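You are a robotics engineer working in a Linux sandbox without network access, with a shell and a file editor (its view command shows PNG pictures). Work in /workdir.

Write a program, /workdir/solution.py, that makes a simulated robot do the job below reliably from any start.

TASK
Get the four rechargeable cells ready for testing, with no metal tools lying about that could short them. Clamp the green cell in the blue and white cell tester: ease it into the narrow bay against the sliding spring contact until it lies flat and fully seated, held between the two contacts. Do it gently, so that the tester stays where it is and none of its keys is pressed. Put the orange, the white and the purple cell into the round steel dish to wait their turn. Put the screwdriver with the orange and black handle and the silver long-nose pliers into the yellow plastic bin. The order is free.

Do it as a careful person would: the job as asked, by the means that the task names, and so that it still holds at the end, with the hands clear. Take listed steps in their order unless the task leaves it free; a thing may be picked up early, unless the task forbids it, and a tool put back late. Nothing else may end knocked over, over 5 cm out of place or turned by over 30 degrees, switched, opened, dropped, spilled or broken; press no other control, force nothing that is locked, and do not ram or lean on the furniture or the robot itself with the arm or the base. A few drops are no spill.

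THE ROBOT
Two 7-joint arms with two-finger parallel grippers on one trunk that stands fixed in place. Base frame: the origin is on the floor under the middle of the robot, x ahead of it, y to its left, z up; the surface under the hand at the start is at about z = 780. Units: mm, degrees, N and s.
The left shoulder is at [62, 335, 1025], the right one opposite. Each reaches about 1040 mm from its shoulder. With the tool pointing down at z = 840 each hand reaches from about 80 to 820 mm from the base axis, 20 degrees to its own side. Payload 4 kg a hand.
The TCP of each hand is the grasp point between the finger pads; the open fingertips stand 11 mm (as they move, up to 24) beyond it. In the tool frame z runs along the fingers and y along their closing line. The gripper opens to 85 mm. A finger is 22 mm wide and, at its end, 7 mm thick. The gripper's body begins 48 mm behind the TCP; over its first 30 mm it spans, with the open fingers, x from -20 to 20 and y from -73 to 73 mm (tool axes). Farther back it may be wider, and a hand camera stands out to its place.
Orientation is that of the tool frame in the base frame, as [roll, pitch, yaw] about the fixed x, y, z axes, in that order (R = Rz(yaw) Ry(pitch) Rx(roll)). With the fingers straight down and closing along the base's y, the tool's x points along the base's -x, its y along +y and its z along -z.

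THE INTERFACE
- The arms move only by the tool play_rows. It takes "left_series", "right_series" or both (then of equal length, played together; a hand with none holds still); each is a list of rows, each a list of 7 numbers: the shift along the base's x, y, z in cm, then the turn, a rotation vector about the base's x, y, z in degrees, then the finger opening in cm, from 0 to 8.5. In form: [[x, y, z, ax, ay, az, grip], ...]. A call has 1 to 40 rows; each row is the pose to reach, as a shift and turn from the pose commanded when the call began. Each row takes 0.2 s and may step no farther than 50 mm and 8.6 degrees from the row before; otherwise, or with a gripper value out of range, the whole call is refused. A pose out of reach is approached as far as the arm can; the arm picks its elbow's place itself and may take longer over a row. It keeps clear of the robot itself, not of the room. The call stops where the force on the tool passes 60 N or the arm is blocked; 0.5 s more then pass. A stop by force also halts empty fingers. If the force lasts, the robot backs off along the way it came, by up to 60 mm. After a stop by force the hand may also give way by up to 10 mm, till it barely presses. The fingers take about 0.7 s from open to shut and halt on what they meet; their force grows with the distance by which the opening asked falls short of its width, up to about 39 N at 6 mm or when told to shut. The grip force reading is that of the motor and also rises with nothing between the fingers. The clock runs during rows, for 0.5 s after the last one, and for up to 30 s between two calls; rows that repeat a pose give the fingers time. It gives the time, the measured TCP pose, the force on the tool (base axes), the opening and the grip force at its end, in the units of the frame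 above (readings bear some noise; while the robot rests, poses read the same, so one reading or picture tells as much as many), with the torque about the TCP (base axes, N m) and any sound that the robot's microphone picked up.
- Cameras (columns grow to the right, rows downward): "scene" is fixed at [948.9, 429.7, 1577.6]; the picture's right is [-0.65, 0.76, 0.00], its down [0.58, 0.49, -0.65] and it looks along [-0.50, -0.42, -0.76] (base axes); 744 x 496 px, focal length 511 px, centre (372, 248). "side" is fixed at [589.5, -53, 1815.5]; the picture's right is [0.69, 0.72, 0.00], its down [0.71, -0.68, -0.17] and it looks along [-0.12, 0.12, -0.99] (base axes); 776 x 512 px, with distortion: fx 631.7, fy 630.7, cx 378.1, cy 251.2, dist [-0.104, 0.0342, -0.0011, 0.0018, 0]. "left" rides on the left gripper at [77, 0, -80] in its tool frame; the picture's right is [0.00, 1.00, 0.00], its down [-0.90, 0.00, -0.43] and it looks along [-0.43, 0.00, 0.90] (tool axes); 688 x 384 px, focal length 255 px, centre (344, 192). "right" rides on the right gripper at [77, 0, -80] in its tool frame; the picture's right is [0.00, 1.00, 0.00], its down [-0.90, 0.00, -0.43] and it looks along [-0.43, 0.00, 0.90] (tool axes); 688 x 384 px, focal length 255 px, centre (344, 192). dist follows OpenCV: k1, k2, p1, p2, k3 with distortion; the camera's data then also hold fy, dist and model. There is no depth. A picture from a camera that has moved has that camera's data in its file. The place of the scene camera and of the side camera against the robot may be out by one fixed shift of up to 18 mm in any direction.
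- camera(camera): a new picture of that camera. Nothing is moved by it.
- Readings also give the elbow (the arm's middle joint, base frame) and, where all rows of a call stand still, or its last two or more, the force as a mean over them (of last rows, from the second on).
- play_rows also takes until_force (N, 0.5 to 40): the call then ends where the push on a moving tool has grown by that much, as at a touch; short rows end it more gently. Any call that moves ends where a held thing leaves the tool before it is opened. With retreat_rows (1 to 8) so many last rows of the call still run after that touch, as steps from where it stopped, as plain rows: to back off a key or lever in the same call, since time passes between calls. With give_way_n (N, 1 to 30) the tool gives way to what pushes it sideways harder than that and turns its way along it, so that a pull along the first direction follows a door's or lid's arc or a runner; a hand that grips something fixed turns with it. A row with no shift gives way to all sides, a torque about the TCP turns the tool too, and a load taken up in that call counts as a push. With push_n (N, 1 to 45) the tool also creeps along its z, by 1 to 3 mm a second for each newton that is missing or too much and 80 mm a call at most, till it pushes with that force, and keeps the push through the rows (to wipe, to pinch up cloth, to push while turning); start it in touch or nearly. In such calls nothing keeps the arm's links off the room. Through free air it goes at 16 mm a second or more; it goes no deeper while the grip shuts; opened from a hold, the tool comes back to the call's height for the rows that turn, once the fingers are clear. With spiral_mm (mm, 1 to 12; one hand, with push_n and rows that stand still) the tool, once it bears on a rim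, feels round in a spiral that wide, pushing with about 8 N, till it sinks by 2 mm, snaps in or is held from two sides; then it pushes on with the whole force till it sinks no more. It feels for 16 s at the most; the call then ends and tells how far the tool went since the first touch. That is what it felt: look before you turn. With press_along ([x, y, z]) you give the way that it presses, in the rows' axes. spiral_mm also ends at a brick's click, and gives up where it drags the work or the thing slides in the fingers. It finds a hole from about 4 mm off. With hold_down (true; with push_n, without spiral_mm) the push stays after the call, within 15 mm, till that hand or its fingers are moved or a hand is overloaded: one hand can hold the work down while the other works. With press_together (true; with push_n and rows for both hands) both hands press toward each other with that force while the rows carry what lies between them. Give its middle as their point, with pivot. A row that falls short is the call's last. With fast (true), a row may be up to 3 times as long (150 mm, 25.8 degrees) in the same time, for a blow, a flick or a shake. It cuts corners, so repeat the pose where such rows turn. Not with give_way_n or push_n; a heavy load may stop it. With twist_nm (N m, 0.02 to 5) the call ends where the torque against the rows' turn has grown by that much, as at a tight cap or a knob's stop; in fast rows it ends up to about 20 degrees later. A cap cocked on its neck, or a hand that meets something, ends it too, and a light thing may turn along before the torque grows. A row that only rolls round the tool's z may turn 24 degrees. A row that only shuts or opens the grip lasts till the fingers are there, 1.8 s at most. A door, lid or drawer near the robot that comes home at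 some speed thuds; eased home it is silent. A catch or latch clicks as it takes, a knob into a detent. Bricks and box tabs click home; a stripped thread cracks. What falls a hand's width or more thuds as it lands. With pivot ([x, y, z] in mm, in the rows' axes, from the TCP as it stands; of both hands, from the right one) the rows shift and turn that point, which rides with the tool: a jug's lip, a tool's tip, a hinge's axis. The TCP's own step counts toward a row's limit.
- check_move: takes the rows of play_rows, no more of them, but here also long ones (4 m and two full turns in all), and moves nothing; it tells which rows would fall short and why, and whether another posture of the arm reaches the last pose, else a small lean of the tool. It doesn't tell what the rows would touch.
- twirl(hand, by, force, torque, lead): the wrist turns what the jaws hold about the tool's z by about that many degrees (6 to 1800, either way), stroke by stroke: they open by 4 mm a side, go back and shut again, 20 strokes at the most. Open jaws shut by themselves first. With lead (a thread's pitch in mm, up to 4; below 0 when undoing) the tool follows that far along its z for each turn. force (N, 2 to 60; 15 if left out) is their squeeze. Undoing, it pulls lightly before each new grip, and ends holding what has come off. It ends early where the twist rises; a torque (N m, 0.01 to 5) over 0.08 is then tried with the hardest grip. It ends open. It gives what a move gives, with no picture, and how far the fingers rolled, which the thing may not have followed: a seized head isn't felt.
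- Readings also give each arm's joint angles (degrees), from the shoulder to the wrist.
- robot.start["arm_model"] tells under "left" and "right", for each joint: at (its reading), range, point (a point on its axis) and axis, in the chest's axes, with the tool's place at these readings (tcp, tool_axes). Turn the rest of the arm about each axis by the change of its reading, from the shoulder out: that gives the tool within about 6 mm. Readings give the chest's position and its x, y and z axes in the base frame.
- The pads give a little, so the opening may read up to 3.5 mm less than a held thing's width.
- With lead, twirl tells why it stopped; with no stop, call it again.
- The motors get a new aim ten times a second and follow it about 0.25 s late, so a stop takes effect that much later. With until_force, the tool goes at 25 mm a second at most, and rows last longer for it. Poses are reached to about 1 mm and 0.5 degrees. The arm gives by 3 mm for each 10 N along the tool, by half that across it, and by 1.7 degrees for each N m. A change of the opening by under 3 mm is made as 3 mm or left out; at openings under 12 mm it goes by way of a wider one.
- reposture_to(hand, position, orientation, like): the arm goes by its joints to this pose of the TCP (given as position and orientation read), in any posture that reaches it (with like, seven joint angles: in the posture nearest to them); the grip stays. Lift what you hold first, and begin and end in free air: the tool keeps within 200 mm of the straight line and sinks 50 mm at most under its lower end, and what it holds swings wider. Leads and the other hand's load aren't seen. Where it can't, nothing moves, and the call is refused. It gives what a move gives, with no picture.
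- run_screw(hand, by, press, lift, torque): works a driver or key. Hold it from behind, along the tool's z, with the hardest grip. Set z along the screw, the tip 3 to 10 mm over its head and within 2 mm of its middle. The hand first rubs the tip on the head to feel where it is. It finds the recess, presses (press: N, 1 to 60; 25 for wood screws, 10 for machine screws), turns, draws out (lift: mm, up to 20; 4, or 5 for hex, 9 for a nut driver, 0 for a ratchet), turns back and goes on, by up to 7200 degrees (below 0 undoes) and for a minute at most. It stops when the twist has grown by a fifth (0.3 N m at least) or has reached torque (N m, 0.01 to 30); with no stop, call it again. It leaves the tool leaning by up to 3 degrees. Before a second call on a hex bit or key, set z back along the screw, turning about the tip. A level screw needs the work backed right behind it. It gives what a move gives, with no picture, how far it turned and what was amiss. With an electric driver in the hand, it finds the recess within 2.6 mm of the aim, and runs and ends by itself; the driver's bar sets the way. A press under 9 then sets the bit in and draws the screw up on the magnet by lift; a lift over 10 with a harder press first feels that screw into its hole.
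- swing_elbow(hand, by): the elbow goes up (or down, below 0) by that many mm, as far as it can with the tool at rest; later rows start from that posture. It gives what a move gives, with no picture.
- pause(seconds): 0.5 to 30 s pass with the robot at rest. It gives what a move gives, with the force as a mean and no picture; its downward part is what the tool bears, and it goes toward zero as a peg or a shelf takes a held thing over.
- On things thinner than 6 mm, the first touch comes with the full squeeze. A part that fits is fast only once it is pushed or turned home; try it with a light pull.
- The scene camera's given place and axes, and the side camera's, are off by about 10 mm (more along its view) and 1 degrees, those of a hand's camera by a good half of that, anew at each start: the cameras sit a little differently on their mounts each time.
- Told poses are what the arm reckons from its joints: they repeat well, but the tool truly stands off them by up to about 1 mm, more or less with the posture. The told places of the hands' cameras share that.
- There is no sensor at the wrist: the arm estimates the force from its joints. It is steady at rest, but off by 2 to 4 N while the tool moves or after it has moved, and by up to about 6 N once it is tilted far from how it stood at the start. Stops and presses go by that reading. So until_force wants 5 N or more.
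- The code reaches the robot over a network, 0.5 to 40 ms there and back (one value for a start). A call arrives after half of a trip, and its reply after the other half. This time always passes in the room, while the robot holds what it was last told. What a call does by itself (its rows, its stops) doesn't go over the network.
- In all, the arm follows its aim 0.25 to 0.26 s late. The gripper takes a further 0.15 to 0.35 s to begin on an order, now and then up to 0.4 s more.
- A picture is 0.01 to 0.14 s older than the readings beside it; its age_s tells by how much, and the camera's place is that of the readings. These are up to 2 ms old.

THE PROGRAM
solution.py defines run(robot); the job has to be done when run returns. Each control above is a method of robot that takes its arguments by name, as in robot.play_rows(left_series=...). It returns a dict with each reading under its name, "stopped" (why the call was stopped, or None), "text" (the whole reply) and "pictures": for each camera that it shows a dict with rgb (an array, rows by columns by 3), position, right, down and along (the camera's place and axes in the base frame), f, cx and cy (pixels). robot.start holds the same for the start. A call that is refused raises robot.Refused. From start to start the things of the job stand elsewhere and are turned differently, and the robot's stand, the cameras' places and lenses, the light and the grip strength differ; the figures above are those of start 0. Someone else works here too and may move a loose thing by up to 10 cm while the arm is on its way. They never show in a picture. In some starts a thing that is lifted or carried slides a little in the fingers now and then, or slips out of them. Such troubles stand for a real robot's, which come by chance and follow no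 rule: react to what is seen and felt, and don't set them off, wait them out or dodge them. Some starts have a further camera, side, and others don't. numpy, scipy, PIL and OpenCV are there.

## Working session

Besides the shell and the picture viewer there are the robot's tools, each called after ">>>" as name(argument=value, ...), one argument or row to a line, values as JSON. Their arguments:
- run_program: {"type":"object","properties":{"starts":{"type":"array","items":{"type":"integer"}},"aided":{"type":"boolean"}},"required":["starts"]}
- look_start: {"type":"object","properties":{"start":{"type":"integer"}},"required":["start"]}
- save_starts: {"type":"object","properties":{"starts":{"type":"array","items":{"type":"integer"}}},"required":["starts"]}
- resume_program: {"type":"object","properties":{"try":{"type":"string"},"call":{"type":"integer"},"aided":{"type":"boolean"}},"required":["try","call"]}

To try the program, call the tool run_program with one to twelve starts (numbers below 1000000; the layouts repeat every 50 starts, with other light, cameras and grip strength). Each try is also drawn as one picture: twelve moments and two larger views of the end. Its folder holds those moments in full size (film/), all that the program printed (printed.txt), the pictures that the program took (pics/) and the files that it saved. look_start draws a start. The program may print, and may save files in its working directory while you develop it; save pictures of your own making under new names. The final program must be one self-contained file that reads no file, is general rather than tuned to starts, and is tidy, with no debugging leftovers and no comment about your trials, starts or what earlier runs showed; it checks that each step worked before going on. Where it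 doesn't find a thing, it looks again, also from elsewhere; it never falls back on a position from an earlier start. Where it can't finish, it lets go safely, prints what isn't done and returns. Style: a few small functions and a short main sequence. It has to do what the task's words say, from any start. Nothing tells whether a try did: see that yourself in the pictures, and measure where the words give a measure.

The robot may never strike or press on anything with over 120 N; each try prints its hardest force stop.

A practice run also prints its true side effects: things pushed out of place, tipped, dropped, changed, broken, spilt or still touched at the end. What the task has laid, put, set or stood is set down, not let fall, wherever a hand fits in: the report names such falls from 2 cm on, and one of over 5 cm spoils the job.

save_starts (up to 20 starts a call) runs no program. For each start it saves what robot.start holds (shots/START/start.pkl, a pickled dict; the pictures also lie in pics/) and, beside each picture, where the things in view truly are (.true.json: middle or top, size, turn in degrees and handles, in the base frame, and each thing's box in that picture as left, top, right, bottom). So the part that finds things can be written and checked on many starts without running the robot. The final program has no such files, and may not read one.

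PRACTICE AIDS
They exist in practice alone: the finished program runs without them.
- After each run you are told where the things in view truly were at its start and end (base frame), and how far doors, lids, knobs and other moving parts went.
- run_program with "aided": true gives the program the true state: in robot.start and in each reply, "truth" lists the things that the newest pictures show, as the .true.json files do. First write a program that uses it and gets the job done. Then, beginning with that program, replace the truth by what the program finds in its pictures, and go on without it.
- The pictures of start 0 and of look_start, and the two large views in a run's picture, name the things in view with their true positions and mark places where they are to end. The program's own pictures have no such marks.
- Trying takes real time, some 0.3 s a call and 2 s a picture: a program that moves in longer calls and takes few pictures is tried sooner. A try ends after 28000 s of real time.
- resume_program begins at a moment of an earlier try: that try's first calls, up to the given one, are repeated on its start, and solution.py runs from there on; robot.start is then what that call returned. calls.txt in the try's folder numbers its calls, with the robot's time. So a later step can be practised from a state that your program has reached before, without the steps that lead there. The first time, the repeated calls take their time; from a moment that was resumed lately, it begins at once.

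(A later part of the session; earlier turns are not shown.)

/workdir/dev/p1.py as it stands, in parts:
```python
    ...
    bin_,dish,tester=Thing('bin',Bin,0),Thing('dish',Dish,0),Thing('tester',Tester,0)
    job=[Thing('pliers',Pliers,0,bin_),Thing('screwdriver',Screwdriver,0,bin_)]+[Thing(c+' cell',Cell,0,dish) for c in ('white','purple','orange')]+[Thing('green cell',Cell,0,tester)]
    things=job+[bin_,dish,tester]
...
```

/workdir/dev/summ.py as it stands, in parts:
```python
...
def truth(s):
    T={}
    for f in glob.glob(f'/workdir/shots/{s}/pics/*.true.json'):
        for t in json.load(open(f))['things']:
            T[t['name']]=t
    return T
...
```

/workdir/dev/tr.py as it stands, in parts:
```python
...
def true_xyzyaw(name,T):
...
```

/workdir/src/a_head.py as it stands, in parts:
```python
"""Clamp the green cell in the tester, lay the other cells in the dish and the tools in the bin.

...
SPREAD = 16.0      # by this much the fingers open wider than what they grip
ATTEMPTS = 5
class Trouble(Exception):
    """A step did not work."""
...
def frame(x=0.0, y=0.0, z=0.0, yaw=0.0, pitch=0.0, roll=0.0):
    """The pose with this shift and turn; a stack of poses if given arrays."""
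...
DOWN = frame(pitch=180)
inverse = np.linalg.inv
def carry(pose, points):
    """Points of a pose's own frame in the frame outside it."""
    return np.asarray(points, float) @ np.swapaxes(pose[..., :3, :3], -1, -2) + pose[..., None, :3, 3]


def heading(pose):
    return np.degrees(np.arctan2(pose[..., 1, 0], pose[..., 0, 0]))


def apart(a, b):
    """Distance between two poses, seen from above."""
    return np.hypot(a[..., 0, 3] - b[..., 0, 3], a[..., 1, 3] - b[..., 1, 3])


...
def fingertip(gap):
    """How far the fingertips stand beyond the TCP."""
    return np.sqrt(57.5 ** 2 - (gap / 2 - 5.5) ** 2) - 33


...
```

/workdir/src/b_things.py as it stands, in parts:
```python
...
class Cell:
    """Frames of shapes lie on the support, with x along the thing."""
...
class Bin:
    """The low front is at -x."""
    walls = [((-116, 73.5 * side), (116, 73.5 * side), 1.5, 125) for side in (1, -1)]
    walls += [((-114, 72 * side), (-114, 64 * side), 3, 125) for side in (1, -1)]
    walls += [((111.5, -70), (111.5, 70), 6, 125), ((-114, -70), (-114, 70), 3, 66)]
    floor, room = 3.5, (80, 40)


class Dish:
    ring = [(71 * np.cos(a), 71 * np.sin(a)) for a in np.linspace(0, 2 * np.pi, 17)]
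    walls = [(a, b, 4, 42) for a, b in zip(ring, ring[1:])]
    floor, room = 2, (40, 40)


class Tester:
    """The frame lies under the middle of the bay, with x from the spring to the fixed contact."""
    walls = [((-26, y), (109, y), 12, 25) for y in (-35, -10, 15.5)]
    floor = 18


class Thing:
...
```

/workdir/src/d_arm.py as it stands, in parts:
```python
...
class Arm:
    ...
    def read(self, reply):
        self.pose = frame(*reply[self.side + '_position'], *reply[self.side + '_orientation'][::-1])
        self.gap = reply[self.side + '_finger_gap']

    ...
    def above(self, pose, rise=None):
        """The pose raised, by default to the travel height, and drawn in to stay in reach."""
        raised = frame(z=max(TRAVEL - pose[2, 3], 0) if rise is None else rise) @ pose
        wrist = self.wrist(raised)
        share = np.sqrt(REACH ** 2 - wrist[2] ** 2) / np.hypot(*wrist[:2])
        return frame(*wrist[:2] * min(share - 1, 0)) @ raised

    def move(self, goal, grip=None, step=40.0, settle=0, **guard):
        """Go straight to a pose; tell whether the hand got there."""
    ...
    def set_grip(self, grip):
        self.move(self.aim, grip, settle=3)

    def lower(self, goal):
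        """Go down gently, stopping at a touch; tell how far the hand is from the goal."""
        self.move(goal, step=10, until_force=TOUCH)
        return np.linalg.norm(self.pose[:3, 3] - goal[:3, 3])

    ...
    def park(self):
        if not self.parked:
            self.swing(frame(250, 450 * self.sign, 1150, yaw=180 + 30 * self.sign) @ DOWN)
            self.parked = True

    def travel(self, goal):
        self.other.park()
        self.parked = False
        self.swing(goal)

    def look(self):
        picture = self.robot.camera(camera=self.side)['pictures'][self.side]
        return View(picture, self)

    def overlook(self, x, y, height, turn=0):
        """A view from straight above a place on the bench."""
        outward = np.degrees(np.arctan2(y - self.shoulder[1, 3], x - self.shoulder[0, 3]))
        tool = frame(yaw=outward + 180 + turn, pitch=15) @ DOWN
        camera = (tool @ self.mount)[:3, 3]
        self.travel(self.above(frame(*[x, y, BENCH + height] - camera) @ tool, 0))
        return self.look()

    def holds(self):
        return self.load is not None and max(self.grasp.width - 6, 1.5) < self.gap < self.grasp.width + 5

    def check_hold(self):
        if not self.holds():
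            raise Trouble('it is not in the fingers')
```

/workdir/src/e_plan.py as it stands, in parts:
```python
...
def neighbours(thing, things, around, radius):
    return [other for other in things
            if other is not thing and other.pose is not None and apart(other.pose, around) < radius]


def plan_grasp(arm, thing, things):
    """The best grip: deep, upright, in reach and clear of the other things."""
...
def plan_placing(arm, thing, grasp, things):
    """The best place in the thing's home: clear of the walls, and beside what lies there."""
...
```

```bash
cd /workdir; cat > src/c_see.py <<'EOF'

# ---------------------------------------------------------------- seeing

class View:
    def __init__(self, picture, arm):
        self.picture, self.arm, self.tool, self.gap = picture, arm, arm.pose, arm.gap

EOF
cat > src/f_job.py <<'EOF'

# ---------------------------------------------------------------- the job

LOOKOUTS = [('right', 340, -90), ('right', 620, -90), ('left', 380, 150), ('left', 700, 130)]


def calibrate(arm, thing, heights):
    x, y = carry(thing.pose, [thing.shape.middle])[0, :2]
    views = [arm.overlook(x, y, height, turn) for turn, height in zip((-135, -45, 45, 135), heights * 2)]
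    fit_mount(arm, thing, views)


def survey(arms, wanted):
    for turn, height in ((0, 380), (60, 300), (-60, 300)):
        for side, x, y in LOOKOUTS:
            view = arms[side].overlook(x, y, height, turn)
            for thing in wanted:
                spot(thing, view)
        if all(thing.pose is not None for thing in wanted):
            return


def steady(arm, thing, things):
    """Look at a thing and its neighbours again; tell whether all are where they were."""
    view = arm.look()
    around = [other for other in neighbours(arm.load, things, thing.pose, 200)]
    before = [other.pose for other in around]
    seen = [other for other in around if spot(other, view)]
    if thing not in seen:
        thing.pose = None
        raise Trouble(f'the {thing.name} is not where it was')
    return all(apart(other.pose, pose) < 8 for other, pose in zip(around, before))


def pick_up(arms, thing, things):
    options = []
    for arm in [arms['right']] if thing.home.shape is Tester else arms.values():
        grasp = plan_grasp(arm, thing, things)
        onward = 0 if thing.home.shape is Tester else plan_placing(arm, thing, grasp, things).merit
        options.append((grasp.merit + onward, arm, grasp))
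    merit, arm, grasp = max(options, key=lambda option: option[0])
    arm.travel(arm.above(thing.pose @ grasp.tool))
    arm.set_grip(grasp.width + SPREAD)
    for rise in (None, 50):
        arm.lower(arm.above(thing.pose @ grasp.tool, rise))
        if not steady(arm, thing, things):
            raise Trouble('something has moved')
    arm.move(arm.above(thing.pose @ grasp.tool, 40))
    if arm.lower(thing.pose @ grasp.tool) > 3:
        raise Trouble('the fingers met something')
    arm.load, arm.grasp = thing, grasp
    arm.set_grip(0)
    arm.check_hold()
    arm.rise()
    arm.check_hold()
    gauge(arm, arm.look())
    return arm


def let_go(arm):
    arm.check_hold()
    thing = arm.load
    arm.set_grip(arm.grasp.width + SPREAD / 2)
    thing.pose, arm.load = arm.pose @ inverse(arm.grasp.tool), None


def put_away(arm, thing, things):
    placing = plan_placing(arm, thing, arm.grasp, things)
    target = inverse(thing.home.pose) @ placing.tool
    arm.travel(arm.above(placing.tool))
    for rise in (None, thing.home.shape.hover):
        arm.lower(arm.above(thing.home.pose @ target, rise))
        arm.check_hold()
        if not steady(arm, thing.home, things):
            raise Trouble('something has moved')
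    if arm.lower(thing.home.pose @ target) > 15:
        raise Trouble('the hand met something')
    let_go(arm)
    arm.rise()
    arm.set_grip(85)
    if not spot(thing, arm.look()):
        raise Trouble('it is not to be seen')


def seat(arm, cell, things):
    tester = cell.home

    def tool(along, height, tilt):
        level = np.degrees(np.arcsin(arm.grasp.tool[2, 1])) * np.sign(arm.grasp.tool[1, 1])
        flip = 0 if arm.grasp.tool[0, 0] > 0 else 180
        return (tester.pose @ frame(along, 0, Tester.floor + height, pitch=tilt)
                @ frame(yaw=flip, roll=-level) @ frame(z=-Cell.axis) @ arm.grasp.tool)

    arm.travel(arm.above(tool(-2, 14, 13)))
    for rise in (None, 40):
        arm.lower(arm.above(tool(-2, 14, 13), rise))
        arm.check_hold()
        if not steady(arm, tester, things):
            raise Trouble('something has moved')
    arm.move(tool(-2, 40, 13))
    if arm.lower(tool(-2, 14, 13)) > 3:
        raise Trouble('the cell met something')
    arm.move(tool(0.5, 14, 13), step=1)
    for share in (0.5, 1):
        arm.move(tool(0.5 + share / 2, 14 - 4.3 * share, 13 - 13 * share), step=0.7)
    let_go(arm)
    arm.move(arm.above(arm.aim, 25), step=10)
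    arm.look()
    top = tester.pose @ frame(0, 0, Tester.floor + 14 + fingertip(0), yaw=180) @ DOWN
    arm.set_grip(0)
    arm.move(arm.above(top, 15))
    arm.move(arm.above(top, -2.5), step=3, settle=2)
    arm.move(arm.above(top, 40), step=15)
    arm.set_grip(85)
    arm.look()
    for yaw in (90, 270):
        arm.travel(tester.pose @ frame(0, 0, 210, yaw=yaw) @ DOWN)
        arm.move(tester.pose @ frame(0, 0, 75, yaw=yaw) @ frame(pitch=-15) @ DOWN)
        arm.look()


def transfer(arms, thing, things):
    for _ in range(ATTEMPTS):
        try:
            lost = [other for other in (thing, thing.home) if other.pose is None]
            if lost:
                survey(arms, lost)
            holding = [arm for arm in arms.values() if arm.holds()]
            arm = holding[0] if holding else pick_up(arms, thing, things)
            (seat if thing.home.shape is Tester else put_away)(arm, thing, things)
            return True
        except Trouble as trouble:
            print(f'{thing.name}: {trouble}')
            for arm in arms.values():
                if arm.load and not arm.holds():
                    arm.load, thing.pose = None, None
                    arm.set_grip(arm.grasp.width + SPREAD)
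                arm.rise()
    return False


def run(robot):
    arms = {side: Arm(robot, side) for side in ('left', 'right')}
    arms['left'].other, arms['right'].other = arms['right'], arms['left']
    tester, dish, tub = Thing('tester', Tester, 'blue'), Thing('dish', Dish, 'steel'), Thing('bin', Bin, 'yellow')
    job = [Thing('pliers', Pliers, 'steel', tub), Thing('screwdriver', Screwdriver, 'orange', tub),
           *[Thing(f'{colour} cell', Cell, colour, dish) for colour in ('white', 'purple', 'orange')],
           Thing('green cell', Cell, 'green', tester)]
    things = job + [tester, dish, tub]
    survey(arms, things)
    calibrate(arms['left'], tub, (330, 430))
    calibrate(arms['right'], tester, (200, 300))
    for thing in job:
        if not transfer(arms, thing, things):
            print(f'Not done: the {thing.name} is not in the {thing.home.name}.')
    survey(arms, things)
    for arm in arms.values():
        arm.park()
EOF
python3 - <<'EOF'
p='/workdir/src/b_things.py'; s=open(p).read()
s=s.replace("floor, room = 3.5, (80, 40)","middle, floor, room, hover = (0, 0, 0), 3.5, (80, 40), 130")
s=s.replace("floor, room = 2, (40, 40)","middle, floor, room, hover = (0, 0, 0), 2, (40, 40), 65")
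s=s.replace("    floor = 18","    middle, floor = (40, -10, 0), 18")
open(p,'w').write(s)
EOF
cat > dev/hook_log.py <<'EOF'

# ======== DEV LOGGING
import pickle as _pk, time as _tm, inspect as _ins, traceback as _tb
_LOG = []; _TRUTH = {}; _OUT = []
_print = print
def note(*a): _OUT.append(' '.join(str(np.round(x, 1)) if isinstance(x, (float, np.ndarray)) else str(x) for x in a))
def print(*a): note('PRINT', *a); _print(*a)
def _stack(): return '/'.join(f.function for f in _ins.stack()[2:6][::-1] if f.function[0] != '_')
_init0 = Arm.__init__
def _init(self, *a):
    self.time = 0; _init0(self, *a); _ARMS[self.side] = self
_ARMS = {}
Arm.__init__ = _init
_read0 = Arm.read
def _read(self, reply):
    _read0(self, reply); self.reply = reply
    if hasattr(self, 'aim'):
        note('  ', reply['time_s'], self.side, _stack(), self.pose[:3, 3], 'gap', self.gap, 'F', np.array(reply[self.side + '_force']), 'j7', reply[self.side + '_joint angles'][6], reply['stopped'] or '', 'OOR' if 'out of reach' in reply['text'] else '')
Arm.read = _read
def _look(self):
    r = self.robot.camera(camera=self.side); pic = r['pictures'][self.side]
    _TRUTH.clear(); _TRUTH.update({t['name']: t for t in r.get('truth') or []})
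    _LOG.append(dict(pic={k: v for k, v in pic.items() if k != 'rgb'}, side=self.side, tool=self.pose, gap=self.gap, truth=dict(_TRUTH), tag=_stack(), mount=self.mount,
                     load=self.load and self.load.name, grasp=self.grasp and tuple(self.grasp), job=_JOB[0], known={t.name: t.pose for t in _THINGS}))
    note('LOOK', len(_LOG) - 1, _LOG[-1]['tag'])
    v = View(pic, self); v.index = len(_LOG) - 1; v.truth = dict(_TRUTH)
    return v
Arm.look = _look
_JOB = [None]; _THINGS = []
_thing0 = Thing.__init__
def _thing(self, *a, **k): _thing0(self, *a, **k); _THINGS.append(self)
Thing.__init__ = _thing
_transfer0 = transfer
def transfer(arms, thing, *a):
    _JOB[0] = thing.name; note('JOB', thing.name); r = _transfer0(arms, thing, *a); _JOB[0] = None; return r
_run0 = run
def run(robot):
    t0 = _tm.time(); c0 = _tm.process_time()
    try: _run0(robot)
    except Exception: print(_tb.format_exc())
    note('REAL', _tm.time() - t0, 'CPU', _tm.process_time() - c0)
    _pk.dump(_LOG, open('log.pkl', 'wb')); open('log.txt', 'w').write('\n'.join(_OUT) + '\n')
EOF
cat > dev/hook_truth.py <<'EOF'

def spot(thing, view):
    t = true_xyzyaw(thing.name, view.truth)
    if t is None: return False
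    if thing.pose is not None:
        if thing.shape is Cell and abs((t[3] - heading(thing.pose) + 180) % 360 - 180) > 90: t = (*t[:3], t[3] + 180)
        if apart(thing.pose, frame(*t)) > 3: note('MOVED', thing.name, thing.pose[:3, 3], '->', np.array(t))
    thing.pose = frame(*t); return True
def fit_mount(*a): pass
def gauge(arm, view):
    t = true_xyzyaw(arm.load.name, view.truth)
    if t: note('INHAND', (inverse(arm.pose @ inverse(arm.grasp.tool)) @ frame(*t))[:3, 3], 'tilt', view.truth[NAMES[arm.load.name]]['tilt'])
EOF
cat > dev/build.sh <<'EOF'
#!/bin/bash
cd /workdir
cat src/a_head.py src/b_things.py src/c_see.py src/d_arm.py src/e_plan.py src/f_job.py > solution.py
for h in "$@"; do cat dev/$h.py >> solution.py; done
python3 -c "import ast;ast.parse(open('solution.py').read())"; wc -l solution.py
EOF
chmod +x dev/build.sh; dev/build.sh hook_log tr hook_truth
```

```text
561 solution.py
```

>>> run_program(
  starts=[0,28],
  aided=true,
)

```text
start 0: the program ran to its end; ended at 414 s after 205 calls; force stops 0; side effects: none; picture: runs/010_start0/film.png
truly, at the start (base frame, mm): green rechargeable cell middle [380.0, 10.0, 787.0], turned -90.0 degrees; cell tester bay top [514.0, -157.0, 798.0], turned -78.0 degrees; orange rechargeable cell middle [356.0, -67.0, 787.0], turned 0.0 degrees; steel parts dish middle [647.0, 172.0, 801.0], turned 175.0 degrees; white rechargeable cell middle [671.0, -81.0, 787.0], turned 107.0 degrees; purple rechargeable cell middle [462.0, -57.0, 787.0], turned -99.0 degrees; cross screwdriver middle [555.0, 51.0, 795.0], turned -3.0 degrees; hardware bin middle [435.0, 165.0, 842.0], turned -90.0 degrees; long-nose pliers middle [820.0, 162.0, 783.0], turned -26.0 degrees; mains fan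 rotor middle [373.0, -253.0, 800.0], turned to -0.0 degrees (shut 0.0, open 360.0); inlet wire middle [414.0, -293.0, 817.0]; earth wire middle [425.0, -283.0, 806.0]; shielding bag with spare parts middle [456.0, -180.0, 786.0], turned -90.0 degrees; black mains panel middle [367.0, -257.0, 799.0], turned -90.0 degrees; tester off button middle [508.0, -179.0, 800.0], slid to -0.0 (shut 0.0, open 2.0); brown live wire middle [412.0, -296.0, 806.0]
truly, at the end (base frame, mm): green rechargeable cell middle [515.0, -157.0, 805.0], turned -79.0 degrees; cell tester bay top [515.0, -157.0, 798.0], turned -79.0 degrees; orange rechargeable cell middle [619.0, 147.0, 801.0], turned 55.0 degrees; steel parts dish middle [647.0, 172.0, 801.0], turned 175.0 degrees; white rechargeable cell middle [627.0, 194.0, 801.0], turned 55.0 degrees; purple rechargeable cell middle [677.0, 157.0, 801.0], turned -85.0 degrees; cross screwdriver middle [434.0, 155.0, 800.0], turned 19.0 degrees; hardware bin middle [435.0, 165.0, 842.0], turned -90.0 degrees; long-nose pliers middle [409.0, 203.0, 787.0], turned 79.0 degrees; black link wire middle [370.0, -506.0, 846.0]; red link wire middle [378.0, -510.0, 849.0]; red link wire middle [381.0, -499.0, 846.0]; yellow control board middle [323.0, -500.0, 815.0], turned -90.0 degrees; black link wire middle [384.0, -511.0, 839.0]; fan wire middle [416.0, -530.0, 839.0]; black aluminium charger case middle [331.0, -485.0, 802.0], turned -90.0 degrees
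truly, parts that move: mains fan rotor turns from 0 (shut) to 360 (open) degrees: -0 at the start, -0 to -0 on the way, -0 at the end; tester off button slides from 0 (shut) to 2 (open) mm: -0 at the start, -0 to -0 on the way, -0 at the end; tester on button slides from 0 (shut) to 2 (open) mm: -0 at the start, -0 to -0 on the way, -0 at the end; tester test button slides from 0 (shut) to 2 (open) mm: -0 at the start, -0 to -0 on the way, -0 at the end; tester hold button slides from 0 (shut) to 2 (open) mm: -0 at the start, -0 to -0 on the way, -0 at the end; tester zero button slides from 0 (shut) to 2 (open) mm: -0 at the start, -0 to -0 on the way, -0 at the end; pliers handle turns from 0 (shut) to 28 (open) degrees: -0 at the start, -0 to 1.3 on the way, 1.3 at the end; tester spring contact slides from 0 (shut) to 4 (open) mm: -0 at the start, -0 to 1.1 on the way, 0.5 at the end

start 28: the program ran to its end; ended at 487 s after 229 calls; force stops 0; side effects: none; picture: runs/010_start28/film.png
truly, at the start (base frame, mm): green rechargeable cell middle [367.0, -58.0, 787.0], turned 20.0 degrees; cell tester bay top [514.0, -207.0, 798.0], turned -78.0 degrees; orange rechargeable cell middle [373.0, -151.0, 787.0], turned 177.0 degrees; steel parts dish middle [670.0, 110.0, 801.0], turned -90.0 degrees; white rechargeable cell middle [685.0, -162.0, 787.0], turned 28.0 degrees; purple rechargeable cell middle [515.0, -112.0, 787.0], turned -132.0 degrees; cross screwdriver middle [691.0, -29.0, 795.0], turned 2.0 degrees; hardware bin middle [434.0, 96.0, 842.0], turned -84.0 degrees; long-nose pliers middle [830.0, 89.0, 783.0], turned -13.0 degrees; tester off button middle [508.0, -229.0, 800.0], slid to -0.0 (shut 0.0, open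 2.0); tester zero button middle [520.0, -226.0, 800.0], slid to -0.0 (shut 0.0, open 2.0); tester hold button middle [532.0, -225.0, 800.0], slid to -0.0 (shut 0.0, open 2.0); shielding bag with spare parts middle [456.0, -230.0, 786.0], turned -90.0 degrees; inlet wire middle [414.0, -343.0, 817.0]; tester test button middle [545.0, -223.0, 800.0], slid to -0.0 (shut 0.0, open 2.0); mains fan rotor middle [373.0, -303.0, 800.0], turned to -0.0 degrees (shut 0.0, open 360.0)
truly, at the end (base frame, mm): green rechargeable cell middle [515.0, -207.0, 805.0], turned 102.0 degrees; cell tester bay top [515.0, -207.0, 798.0], turned -78.0 degrees; orange rechargeable cell middle [638.0, 99.0, 801.0], turned 161.0 degrees; steel parts dish middle [670.0, 110.0, 801.0], turned -89.0 degrees; white rechargeable cell middle [676.0, 78.0, 801.0], turned 171.0 degrees; purple rechargeable cell middle [673.0, 140.0, 801.0], turned 1.0 degrees; cross screwdriver middle [431.0, 64.0, 799.0], turned -154.0 degrees; hardware bin middle [434.0, 96.0, 842.0], turned -84.0 degrees; long-nose pliers middle [416.0, 100.0, 787.0], turned -79.0 degrees; black link wire middle [370.0, -556.0, 846.0]; red link wire middle [378.0, -560.0, 849.0]; red link wire middle [381.0, -549.0, 846.0]; yellow control board middle [323.0, -550.0, 815.0], turned -90.0 degrees; black link wire middle [384.0, -561.0, 839.0]; sensor wire middle [447.0, -482.0, 835.0]; switch wire middle [368.0, -392.0, 800.0]
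truly, parts that move: tester off button slides from 0 (shut) to 2 (open) mm: -0 at the start, -0 to -0 on the way, -0 at the end; tester zero button slides from 0 (shut) to 2 (open) mm: -0 at the start, -0 to -0 on the way, -0 at the end; tester hold button slides from 0 (shut) to 2 (open) mm: -0 at the start, -0 to -0 on the way, -0 at the end; tester test button slides from 0 (shut) to 2 (open) mm: -0 at the start, -0 to -0 on the way, -0 at the end; mains fan rotor turns from 0 (shut) to 360 (open) degrees: -0 at the start, -0 to -0 on the way, -0 at the end; tester on button slides from 0 (shut) to 2 (open) mm: -0 at the start, -0 to -0 on the way, -0 at the end; pliers handle turns from 0 (shut) to 28 (open) degrees: -0 at the start, -0 to 0.1 on the way, 0 at the end; tester spring contact slides from 0 (shut) to 4 (open) mm: -0 at the start, -0 to 0.5 on the way, 0.5 at the end
pliers: it is not in the fingers
```

```bash
cd /workdir; cat runs/010_start0/log.txt | cut -c1-170 | head -230
```

```text
   7.9 left overlook/travel/park/swing [ 250.3  450.3 1150.5] gap 85.0 F [-0.1  0.4 -1.1] j7 4.9  
   15.7 right survey/overlook/travel/swing [ 299.7 -125.  1063.3] gap 85.0 F [ 0.9 -1.4 -0.9] j7 3.3  
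LOOK 0 run/run/survey/overlook
   18.2 right survey/overlook/travel/swing [ 571.  -111.9 1062.4] gap 85.0 F [ 1.4 -0.1  0.2] j7 -0.1  
LOOK 1 run/run/survey/overlook
   21.7 right overlook/travel/park/swing [ 249.7 -450.6 1150. ] gap 85.0 F [ 1.  -0.5  0. ] j7 5.2  
   25.0 left survey/overlook/travel/swing [ 333.3  176.5 1063.3] gap 85.0 F [-0.6  0.4 -0.8] j7 5.0  
LOOK 2 run/run/survey/overlook
   28.0 left survey/overlook/travel/swing [ 649.2  146.3 1062. ] gap 85.0 F [-1.  -0.7 -0.9] j7 6.3  
LOOK 3 run/run/survey/overlook
   35.5 left calibrate/overlook/travel/swing [ 484.9  184.  1013.2] gap 85.0 F [0.2 0.6 0.1] j7 139.9  
LOOK 4 run/run/calibrate/overlook
   40.1 left calibrate/overlook/travel/swing [ 415.6  215.4 1112.7] gap 85.0 F [-0.9 -0.4 -2. ] j7 64.7  
LOOK 5 run/run/calibrate/overlook
   47.7 left calibrate/overlook/travel/swing [ 384.5  146.1 1013.4] gap 85.0 F [-0.5  0.1 -1.1] j7 -70.5  
LOOK 6 run/run/calibrate/overlook
   51.5 left calibrate/overlook/travel/swing [ 454.   114.5 1112.9] gap 85.0 F [-1.1  0.3 -1.6] j7 -131.3  
LOOK 7 run/run/calibrate/overlook
   59.2 left overlook/travel/park/swing [ 250.4  450.2 1150.5] gap 85.0 F [ 0.  -0.4 -1.5] j7 4.8  
   67.3 right calibrate/overlook/travel/swing [ 577.7 -110.2  882.9] gap 85.0 F [ 0.5 -1.1  0.7] j7 -142.3  
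LOOK 8 run/run/calibrate/overlook
   68.5 right travel/swing/rise/move [ 578.4 -110.4  913. ] gap 85.0 F [ 0.6 -0.5 -1.1] j7 -141.7  
   69.5 right travel/swing/rise/move [ 578.4 -110.1  990. ] gap 85.0 F [ 0.6 -1.3 -0.2] j7 -140.0  
   74.1 right calibrate/overlook/travel/swing [ 506.4 -135.4  983. ] gap 85.0 F [ 0.5 -0.7 -0.8] j7 -62.2  
LOOK 9 run/run/calibrate/overlook
   75.3 right travel/swing/rise/move [ 506.7 -136.5 1013.3] gap 85.0 F [ 1.5  0.1 -0.3] j7 -60.8  
   76.1 right travel/swing/rise/move [ 506.7 -136.4 1012.8] gap 85.0 F [ 1.5  0.1 -0.6] j7 -60.9  
   83.8 right calibrate/overlook/travel/swing [ 532.1 -207.4  883. ] gap 85.0 F [0.6 0.8 0.2] j7 76.7  
LOOK 10 run/run/calibrate/overlook
   85.0 right travel/swing/rise/move [ 532.2 -207.7  913.1] gap 85.0 F [ 0.5 -0.8 -0.1] j7 74.4  
   85.9 right travel/swing/rise/move [ 532.  -207.5  990.3] gap 85.0 F [ 0.1  0.2 -0.2] j7 69.7  
   90.1 right calibrate/overlook/travel/swing [ 604.  -182.2  983.1] gap 85.0 F [-0.5 -0.1  0.8] j7 139.1  
LOOK 11 run/run/calibrate/overlook
JOB pliers
   92.9 right park/swing/rise/move [ 603.6 -181.6 1012.8] gap 85.0 F [ 0.5 -1.2 -1.1] j7 138.5  
   93.6 right park/swing/rise/move [ 603.7 -182.  1012.8] gap 85.0 F [ 0.5 -1.2 -1.1] j7 138.5  
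   101.0 right pick_up/travel/park/swing [ 249.8 -450.3 1149.9] gap 85.0 F [ 1.1 -1.8  0.1] j7 5.0  
   107.2 left transfer/pick_up/travel/swing [734.9 157.6 989.9] gap 85.0 F [ 0.   0.9 -0.4] j7 112.0  
   109.3 left transfer/pick_up/set_grip/move [734.9 157.8 989.8] gap 22.8 F [ 0.   0.9 -0.4] j7 111.9  
   110.0 left transfer/pick_up/lower/move [734.9 157.8 989.8] gap 22.8 F [-0.1  0.9 -0.4] j7 111.9  
LOOK 12 transfer/transfer/pick_up/steady
   116.3 left transfer/pick_up/lower/move [773.7 148.1 857.1] gap 22.8 F [-0.1 -0.8 -0.8] j7 112.8  
LOOK 13 transfer/transfer/pick_up/steady
   117.2 left transfer/transfer/pick_up/move [775.1 147.3 846.6] gap 22.8 F [ 0.4 -0.4  0.7] j7 112.8  
   119.4 left transfer/pick_up/lower/move [776.5 147.1 806.5] gap 22.8 F [-1.8  0.2 -0.1] j7 113.1  
   121.3 left transfer/pick_up/set_grip/move [776.4 147.2 806.8] gap 6.3 F [-0.6 -0.5  0.3] j7 113.0  
   122.5 left transfer/pick_up/rise/move [776.4 147.8 836.3] gap 6.3 F [-0.5  0.1 -3.4] j7 112.9  
   123.8 left transfer/pick_up/rise/move [733.4 158.1 989.8] gap 6.3 F [ 0.2  0.3 -2.9] j7 112.3  
LOOK 14 run/transfer/transfer/pick_up
INHAND [ 0.9  1.5 -1.1] tilt 0
   131.2 left transfer/put_away/travel/swing [435.2 165.5 990.4] gap 6.3 F [-0.2 -0.2 -2.9] j7 -12.2  
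   132.0 left transfer/put_away/lower/move [435.3 165.4 990.3] gap 6.3 F [-0.2  0.1 -2.7] j7 -12.2  
LOOK 15 transfer/transfer/put_away/steady
   134.6 left transfer/put_away/lower/move [435.4 165.2 940.8] gap 6.3 F [-0.5  1.6 -2.1] j7 -14.1  
LOOK 16 transfer/transfer/put_away/steady
   140.4 left transfer/put_away/lower/move [434.8 165.1 810.5] gap 6.3 F [ 0.8 -0.9  0.2] j7 -20.3  
   142.1 left put_away/let_go/set_grip/move [434.8 165.1 810.5] gap 14.7 F [ 0.9 -0.7  0.1] j7 -20.3  
   143.3 left transfer/put_away/rise/move [435.2 164.7 841.2] gap 14.7 F [ 0.9  0.2 -0.6] j7 -18.7  
   144.6 left transfer/put_away/rise/move [435.2 165.4 990.2] gap 14.7 F [-1.2  0.5 -2.6] j7 -12.0  
   146.9 left transfer/put_away/set_grip/move [435.1 165.1 990.3] gap 85.0 F [-0.8  0.8 -2.7] j7 -12.0  
LOOK 17 run/transfer/transfer/put_away
JOB screwdriver
   151.7 left transfer/pick_up/travel/swing [506.4  45.1 990.1] gap 85.0 F [ 0.3  2.5 -1.6] j7 -32.0  
   153.4 left transfer/pick_up/set_grip/move [506.4  45.1 990.1] gap 46.5 F [ 0.2  2.6 -1.7] j7 -32.0  
   154.1 left transfer/pick_up/lower/move [506.4  45.1 990.1] gap 46.5 F [ 0.3  2.7 -1.5] j7 -32.0  
LOOK 18 transfer/transfer/pick_up/steady
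   159.8 left transfer/pick_up/lower/move [506.4  45.3 862.1] gap 46.5 F [-0.7  1.5 -0.4] j7 -36.2  
LOOK 19 transfer/transfer/pick_up/steady
   160.6 left transfer/transfer/pick_up/move [506.6  45.3 853.2] gap 46.5 F [-0.2  0.  -1.1] j7 -36.5  
   162.8 left transfer/pick_up/lower/move [506.6  45.5 812.5] gap 46.5 F [-0.6  0.9 -0.5] j7 -37.6  
   164.9 left transfer/pick_up/set_grip/move [506.5  45.6 812.4] gap 33.2 F [-1.4  1.3  0.5] j7 -37.6  
   166.1 left transfer/pick_up/rise/move [506.4  44.9 843.1] gap 33.2 F [-0.8  1.3 -2. ] j7 -36.9  
   167.6 left transfer/pick_up/rise/move [507.   46.  990.4] gap 33.2 F [-1.6 -0.4 -1.8] j7 -32.4  
LOOK 20 run/transfer/transfer/pick_up
INHAND [ 0.8 -0.4 -0.9] tilt 0
   171.9 left transfer/put_away/travel/swing [386.5 144.2 990.4] gap 33.2 F [ 0.   0.8 -1.3] j7 -31.8  
   172.7 left transfer/put_away/lower/move [386.4 144.2 990. ] gap 33.2 F [ 0.1  0.7 -1.2] j7 -31.8  
LOOK 21 transfer/transfer/put_away/steady
   175.0 left transfer/put_away/lower/move [386.4 144.1 947.7] gap 33.2 F [-0.4 -2.1 -2.9] j7 -31.6  
LOOK 22 transfer/transfer/put_away/steady
   181.1 left transfer/put_away/lower/move [386.3 143.7 819.2] gap 33.2 F [-1.3  0.3  0.9] j7 -31.3 stopped in row 14 (left hand): the force on the tool changed by as muc
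   182.8 left put_away/let_go/set_grip/move [386.3 143.7 819.2] gap 38.5 F [-1.6  0.3  0.3] j7 -31.3  
   184.0 left transfer/put_away/rise/move [385.8 144.1 849.4] gap 38.5 F [-1.1 -0.2 -0.6] j7 -31.5  
   185.3 left transfer/put_away/rise/move [386.6 144.1 990.2] gap 38.5 F [ 0.7  0.5 -1. ] j7 -31.5  
   187.3 left transfer/put_away/set_grip/move [386.4 144.1 990.3] gap 85.0 F [-1.  -0.3 -1.6] j7 -31.4  
LOOK 23 run/transfer/transfer/put_away
MOVED screwdriver [382.4 125.1 789.9] -> [379.2 136.1 774.   19. ]
JOB white cell
   195.2 left transfer/pick_up/travel/swing [632.1 -54.7 990.4] gap 85.0 F [-2.   0.  -1.1] j7 -48.4  
   197.3 left transfer/pick_up/set_grip/move [632.2 -54.6 990.4] gap 30.4 F [-2.   0.1 -1.2] j7 -48.4  
   198.1 left transfer/pick_up/lower/move [632.2 -54.6 990.4] gap 30.4 F [-2.   0.  -1.2] j7 -48.4  
LOOK 24 transfer/transfer/pick_up/steady
   204.5 left transfer/pick_up/lower/move [666.2 -76.3 857. ] gap 30.4 F [-0.1  1.3 -0.9] j7 -47.8  
LOOK 25 transfer/transfer/pick_up/steady
   205.3 left transfer/transfer/pick_up/move [667.7 -78.  848.9] gap 30.4 F [-1.3 -0.9 -0.1] j7 -47.8  
   207.4 left transfer/pick_up/lower/move [670.1 -79.3 807.9] gap 30.4 F [-1.6  0.6  1. ] j7 -47.4  
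   209.2 left transfer/pick_up/set_grip/move [670.1 -79.3 807.9] gap 14.0 F [-1.6  0.7  1.4] j7 -47.4  
   210.3 left transfer/pick_up/rise/move [668.7 -78.3 837.2] gap 14.0 F [ 0.7  0.  -1.5] j7 -47.7  
   211.7 left transfer/pick_up/rise/move [632.4 -54.5 990.4] gap 14.0 F [-0.6  0.3 -1.1] j7 -48.5  
LOOK 26 run/transfer/transfer/pick_up
INHAND [-0.1 -0.1 -1. ] tilt 1
   217.7 left transfer/put_away/travel/swing [629.1 198.5 989.6] gap 14.0 F [-0.9 -1.1 -1.7] j7 29.3  
   218.5 left transfer/put_away/lower/move [629.2 198.2 989.8] gap 14.0 F [-0.7 -1.1 -1.7] j7 29.3  
LOOK 27 transfer/transfer/put_away/steady
   223.6 left transfer/put_away/lower/move [628.9 197.4 875. ] gap 14.0 F [-0.4  1.5 -1.3] j7 31.3  
LOOK 28 transfer/transfer/put_away/steady
   226.9 left transfer/put_away/lower/move [629.4 197.9 822.1] gap 14.0 F [ 0.3  1.4 -1.5] j7 31.9 stopped in row 7 (left hand): the force on the tool changed by as much 
   228.7 left put_away/let_go/set_grip/move [629.4 197.9 822. ] gap 22.8 F [ 0.2  1.  -1.9] j7 31.9  
   229.8 left transfer/put_away/rise/move [629.2 198.1 851.5] gap 22.8 F [-1.5  1.1 -0.9] j7 31.3  
   231.2 left transfer/put_away/rise/move [629.1 197.9 989.6] gap 22.8 F [-1.5  0.8 -2.2] j7 28.7  
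   233.5 left transfer/put_away/set_grip/move [629.2 197.8 989.8] gap 84.7 F [-1.6  0.6 -0.9] j7 28.7  
LOOK 29 run/transfer/transfer/put_away
MOVED white cell [629.8 198.4 794.5] -> [627. 194. 791. 145.]
JOB purple cell
   241.0 left transfer/pick_up/travel/swing [462.2 -57.  990.6] gap 84.7 F [-1.2  1.6 -0.5] j7 -30.4  
   243.4 left transfer/pick_up/set_grip/move [462.1 -56.8 990. ] gap 30.4 F [-0.8  0.8 -1.7] j7 -30.4  
   244.1 left transfer/pick_up/lower/move [462.  -56.8 990. ] gap 30.4 F [-1.   0.5 -1.6] j7 -30.4  
LOOK 30 transfer/transfer/pick_up/steady
   250.1 left transfer/pick_up/lower/move [462.1 -57.  857.5] gap 30.4 F [-0.4 -0.7 -0.6] j7 -29.4  
LOOK 31 transfer/transfer/pick_up/steady
   250.9 left transfer/transfer/pick_up/move [462.3 -57.2 847.2] gap 30.4 F [0.3 1.5 0.3] j7 -29.3  
   253.0 left transfer/pick_up/lower/move [461.6 -56.8 807.4] gap 30.4 F [-2.   0.  -1.6] j7 -29.0  
   254.8 left transfer/pick_up/set_grip/move [461.6 -56.8 807.3] gap 14.3 F [-1.9  0.1 -1.5] j7 -29.0  
   255.9 left transfer/pick_up/rise/move [461.6 -57.2 837.7] gap 14.3 F [-0.6 -0.7 -1.2] j7 -29.4  
   257.2 left transfer/pick_up/rise/move [462.3 -56.6 990.5] gap 14.0 F [-0.5  0.7 -1.8] j7 -31.0  
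LOOK 32 run/transfer/transfer/pick_up
INHAND [-0.3 -0.4 -0. ] tilt 0
   261.0 left transfer/put_away/travel/swing [676.1 161.8 989.6] gap 14.0 F [-1.7  1.1  0.9] j7 -14.4  
   261.7 left transfer/put_away/lower/move [676.  161.5 989.9] gap 14.0 F [-1.5  1.2  0.8] j7 -14.4  
LOOK 33 transfer/transfer/put_away/steady
   266.9 left transfer/put_away/lower/move [675.8 161.8 874.9] gap 14.0 F [-1.4 -0.8 -0.7] j7 -12.6  
LOOK 34 transfer/transfer/put_away/steady
   270.2 left transfer/put_away/lower/move [676.5 161.6 821.6] gap 14.0 F [-1.   1.9 -1.4] j7 -12.0 stopped in row 7 (left hand): the force on the tool changed by as much
   272.0 left put_away/let_go/set_grip/move [676.5 161.6 821.6] gap 22.8 F [-0.8  1.8 -1.9] j7 -12.0  
   273.1 left transfer/put_away/rise/move [676.  161.6 850.4] gap 22.8 F [-1.   0.2 -1.5] j7 -12.5  
   274.6 left transfer/put_away/rise/move [676.2 161.2 989.7] gap 22.8 F [-0.5  1.3 -0.9] j7 -15.1  
   276.8 left transfer/put_away/set_grip/move [675.7 161.4 989.4] gap 85.0 F [ 0.5  0.6 -0.8] j7 -15.0  
LOOK 35 run/transfer/transfer/put_away
MOVED purple cell [676.5 161.5 794.1] -> [677. 157. 791.   5.]
JOB orange cell
   283.3 left transfer/pick_up/travel/swing [355.5 -67.5 990.3] gap 85.0 F [ 0.1  0.6 -0.1] j7 35.9  
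   285.4 left transfer/pick_up/set_grip/move [356.  -67.3 990.4] gap 30.4 F [-0.6  0.7 -1.2] j7 36.0  
   286.2 left transfer/pick_up/lower/move [356.  -67.3 990.4] gap 30.4 F [-0.6  0.6 -1.2] j7 36.0  
LOOK 36 transfer/transfer/pick_up/steady
   292.1 left transfer/pick_up/lower/move [355.6 -67.3 857.6] gap 30.4 F [-0.8 -0.2 -0.2] j7 35.0  
LOOK 37 transfer/transfer/pick_up/steady
   292.9 left transfer/transfer/pick_up/move [356.  -66.1 847.1] gap 30.4 F [-1.3  0.8 -0.6] j7 35.0  
   295.1 left transfer/pick_up/lower/move [355.7 -66.9 807. ] gap 30.4 F [ 1.1 -0.6  0.9] j7 35.6  
   296.8 left transfer/pick_up/set_grip/move [355.8 -66.9 807.1] gap 14.3 F [ 1.  -0.5  0.8] j7 35.6  
   297.9 left transfer/pick_up/rise/move [356.  -67.1 837.9] gap 14.0 F [-1.3 -0.5 -1.3] j7 35.6  
   299.3 left transfer/pick_up/rise/move [355.7 -66.7 990. ] gap 14.0 F [-0.4  1.6 -1.1] j7 35.6  
LOOK 38 run/transfer/transfer/pick_up
INHAND [-0.3 -0.3  0.5] tilt 1
   303.0 left transfer/put_away/travel/swing [621.1 152.6 989.1] gap 14.0 F [ 0.4 -0.9 -1.3] j7 25.6  
   303.8 left transfer/put_away/lower/move [621.1 152.5 990.2] gap 14.0 F [-0.4  0.3 -0.8] j7 25.5  
LOOK 39 transfer/transfer/put_away/steady
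   308.9 left transfer/put_away/lower/move [621.1 151.4 874.6] gap 14.0 F [-1.2  1.6 -0.2] j7 28.6  
LOOK 40 transfer/transfer/put_away/steady
   312.2 left transfer/put_away/lower/move [621.9 152.  821.2] gap 14.0 F [0.2 0.3 1.2] j7 29.6 stopped in row 7 (left hand): the force on the tool changed by as much as 
   314.0 left put_away/let_go/set_grip/move [621.9 152.  821.2] gap 22.8 F [0.4 0.1 0.6] j7 29.6  
   315.1 left transfer/put_away/rise/move [621.  152.3 851.2] gap 22.8 F [ 1.3  0.3 -1. ] j7 28.8  
   316.5 left transfer/put_away/rise/move [621.3 152.5 989.4] gap 22.8 F [-1.   0.2 -2.1] j7 25.2  
   318.6 left transfer/put_away/set_grip/move [620.8 151.7 989.8] gap 85.0 F [-0.7 -0.6 -1.1] j7 25.1  
LOOK 41 run/transfer/transfer/put_away
MOVED orange cell [620.3 149.7 793.9] -> [619. 147. 792. 145.]
JOB green cell
   322.4 left pick_up/travel/park/swing [ 249.8  450.2 1150.2] gap 85.0 F [-0.9  0.1 -0.8] j7 5.1  
   326.8 right transfer/pick_up/travel/swing [379.7  10.5 989.5] gap 85.0 F [ 0.3 -0.6 -2. ] j7 -48.2  
   328.9 right transfer/pick_up/set_grip/move [379.9  10.2 989.5] gap 29.7 F [ 0.3 -0.4 -2.1] j7 -48.1  
   329.7 right transfer/pick_up/lower/move [379.9  10.2 989.5] gap 29.7 F [ 0.4 -0.4 -2. ] j7 -48.1  
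LOOK 42 transfer/transfer/pick_up/steady
   335.6 right transfer/pick_up/lower/move [380.1   9.6 857. ] gap 29.7 F [ 0.9 -0.6  1.1] j7 -48.8  
LOOK 43 transfer/transfer/pick_up/steady
   336.4 right transfer/transfer/pick_up/move [380.3   9.9 847.6] gap 29.7 F [ 2.  -0.7 -0.3] j7 -48.9  
   338.6 right transfer/pick_up/lower/move [379.6  10.  807.4] gap 29.7 F [0.5 0.5 0.7] j7 -49.2  
   340.5 right transfer/pick_up/set_grip/move [379.6   9.9 807.4] gap 14.0 F [0.6 0.3 0.6] j7 -49.2  
   341.7 right transfer/pick_up/rise/move [380.2  10.  838.1] gap 14.0 F [-0.2 -0.7  0. ] j7 -48.9  
   343.0 right transfer/pick_up/rise/move [379.3  10.  990.2] gap 14.0 F [ 1.5 -0.9 -1.5] j7 -48.0  
LOOK 44 run/transfer/transfer/pick_up
INHAND [ 0.7 -0.   0.3] tilt 0
   345.8 right transfer/seat/travel/swing [ 516.7 -156.6  989.3] gap 14.0 F [ 1.2 -0.6 -0.9] j7 -9.7  
   346.5 right transfer/seat/lower/move [ 516.5 -156.2  989.6] gap 14.0 F [ 1.2 -0.7 -0.8] j7 -9.7  
LOOK 45 transfer/transfer/seat/steady
   351.9 right transfer/seat/lower/move [ 516.2 -156.7  871.6] gap 14.0 F [-0.3 -1.3 -0.2] j7 -9.5  
LOOK 46 transfer/transfer/seat/steady
   352.7 right transfer/transfer/seat/move [ 516.4 -156.7  858. ] gap 14.0 F [ 0.6 -1.5  0.3] j7 -9.5  
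   354.2 right transfer/seat/lower/move [ 516.8 -156.6  832.2] gap 14.0 F [ 1.  -2.1 -0.7] j7 -9.5  
   355.4 right transfer/transfer/seat/move [ 519.  -156.2  832. ] gap 14.0 F [ 0.8 -2.  -0.8] j7 -9.4  
   356.8 right transfer/transfer/seat/move [ 516.9 -156.3  830.3] gap 14.0 F [ 1.1 -1.5 -0.3] j7 -10.0  
   358.3 right transfer/transfer/seat/move [ 514.8 -156.7  828.3] gap 14.0 F [-0.5 -2.2  0.9] j7 -11.1  
   359.9 right seat/let_go/set_grip/move [ 514.8 -156.6  828.4] gap 22.8 F [ 0.  -1.8  0.5] j7 -11.1  
   361.0 right transfer/transfer/seat/move [ 514.7 -156.5  853.4] gap 22.8 F [0.6 0.3 0. ] j7 -11.1  
LOOK 47 run/transfer/transfer/seat
   363.2 right transfer/seat/set_grip/move [ 514.7 -156.5  853.4] gap 0.0 F [ 0.7  0.2 -0.2] j7 -11.1  
   363.9 right transfer/transfer/seat/move [ 513.7 -157.1  851.4] gap 0.0 F [ 0.6 -0.6  0.7] j7 -11.0  
   366.1 right transfer/transfer/seat/move [ 514.  -157.2  835.3] gap 0.0 F [-0.5 -1.1  4.3] j7 -11.1  
   367.2 right transfer/transfer/seat/move [ 513.7 -157.1  877.1] gap 0.0 F [ 0.4 -0.7 -1.3] j7 -10.9  
   369.6 right transfer/seat/set_grip/move [ 514.  -157.2  876.2] gap 85.0 F [ 0.5 -0.8 -0.4] j7 -10.9  
LOOK 48 run/transfer/transfer/seat
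   370.8 right travel/swing/rise/move [ 513.7 -157.2  906.8] gap 85.0 F [ 1.5 -0.2  0.1] j7 -10.8  
   371.9 right travel/swing/rise/move [ 513.7 -157.3  990.7] gap 85.0 F [ 0.6 -1.4  0.4] j7 -10.5  
   377.1 right transfer/seat/travel/swing [ 513.9 -157.   989.9] gap 85.0 F [ 0.6 -2.2  1.1] j7 -98.4  
   378.6 right transfer/transfer/seat/move [ 514.2 -157.6  855. ] gap 85.0 F [-1.7 -0.5 -0.1] j7 -80.7  
LOOK 49 run/transfer/transfer/seat
   379.8 right travel/swing/rise/move [ 513.5 -157.1  885.1] gap 85.0 F [ 0.7  0.6 -0.4] j7 -82.0  
   380.9 right travel/swing/rise/move [ 513.7 -156.8  990.5] gap 85.0 F [ 0.6 -0.8 -0.9] j7 -86.2  
   390.0 right transfer/seat/travel/swing [ 514.  -157.2  990.3] gap 85.0 F [ 0.7 -2.3 -0.4] j7 80.1  
   391.5 right transfer/transfer/seat/move [ 514.2 -157.   854.9] gap 85.0 F [ 0.6 -0.9 -0.5] j7 63.8  
LOOK 50 run/transfer/transfer/seat
   392.7 right travel/swing/rise/move [ 513.3 -157.2  885. ] gap 85.0 F [ 1.5 -1.5  0.4] j7 65.5  
   394.0 right travel/swing/rise/move [ 513.9 -157.3  990.8] gap 85.0 F [ 0.9 -2.2 -0.6] j7 69.2  
   398.0 right survey/overlook/travel/swing [ 299.5 -125.8 1063. ] gap 85.0 F [ 0.3 -0.3 -2.2] j7 3.0  
LOOK 51 run/run/survey/overlook
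   400.5 right survey/overlook/travel/swing [ 571.1 -111.6 1062.8] gap 85.0 F [ 0.  -0.9 -0.1] j7 -0.4  
LOOK 52 run/run/survey/overlook
   404.0 right overlook/travel/park/swing [ 249.6 -450.4 1150.1] gap 85.0 F [ 0.8 -1.6  0. ] j7 4.7  
   407.3 left survey/overlook/travel/swing [ 334.2  176.8 1063.2] gap 85.0 F [-0.6  0.5 -1.3] j7 4.5  
LOOK 53 run/run/survey/overlook
   410.4 left survey/overlook/travel/swing [ 649.2  146.1 1062.9] gap 85.0 F [-1.  -2.4  0. ] j7 6.4  
LOOK 54 run/run/survey/overlook
   414.1 left run/run/park/swing [ 249.5  449.8 1149.8] gap 85.0 F [-0.7  0.8 -0.5] j7 4.8  
REAL 273.0 CPU 21.5
```

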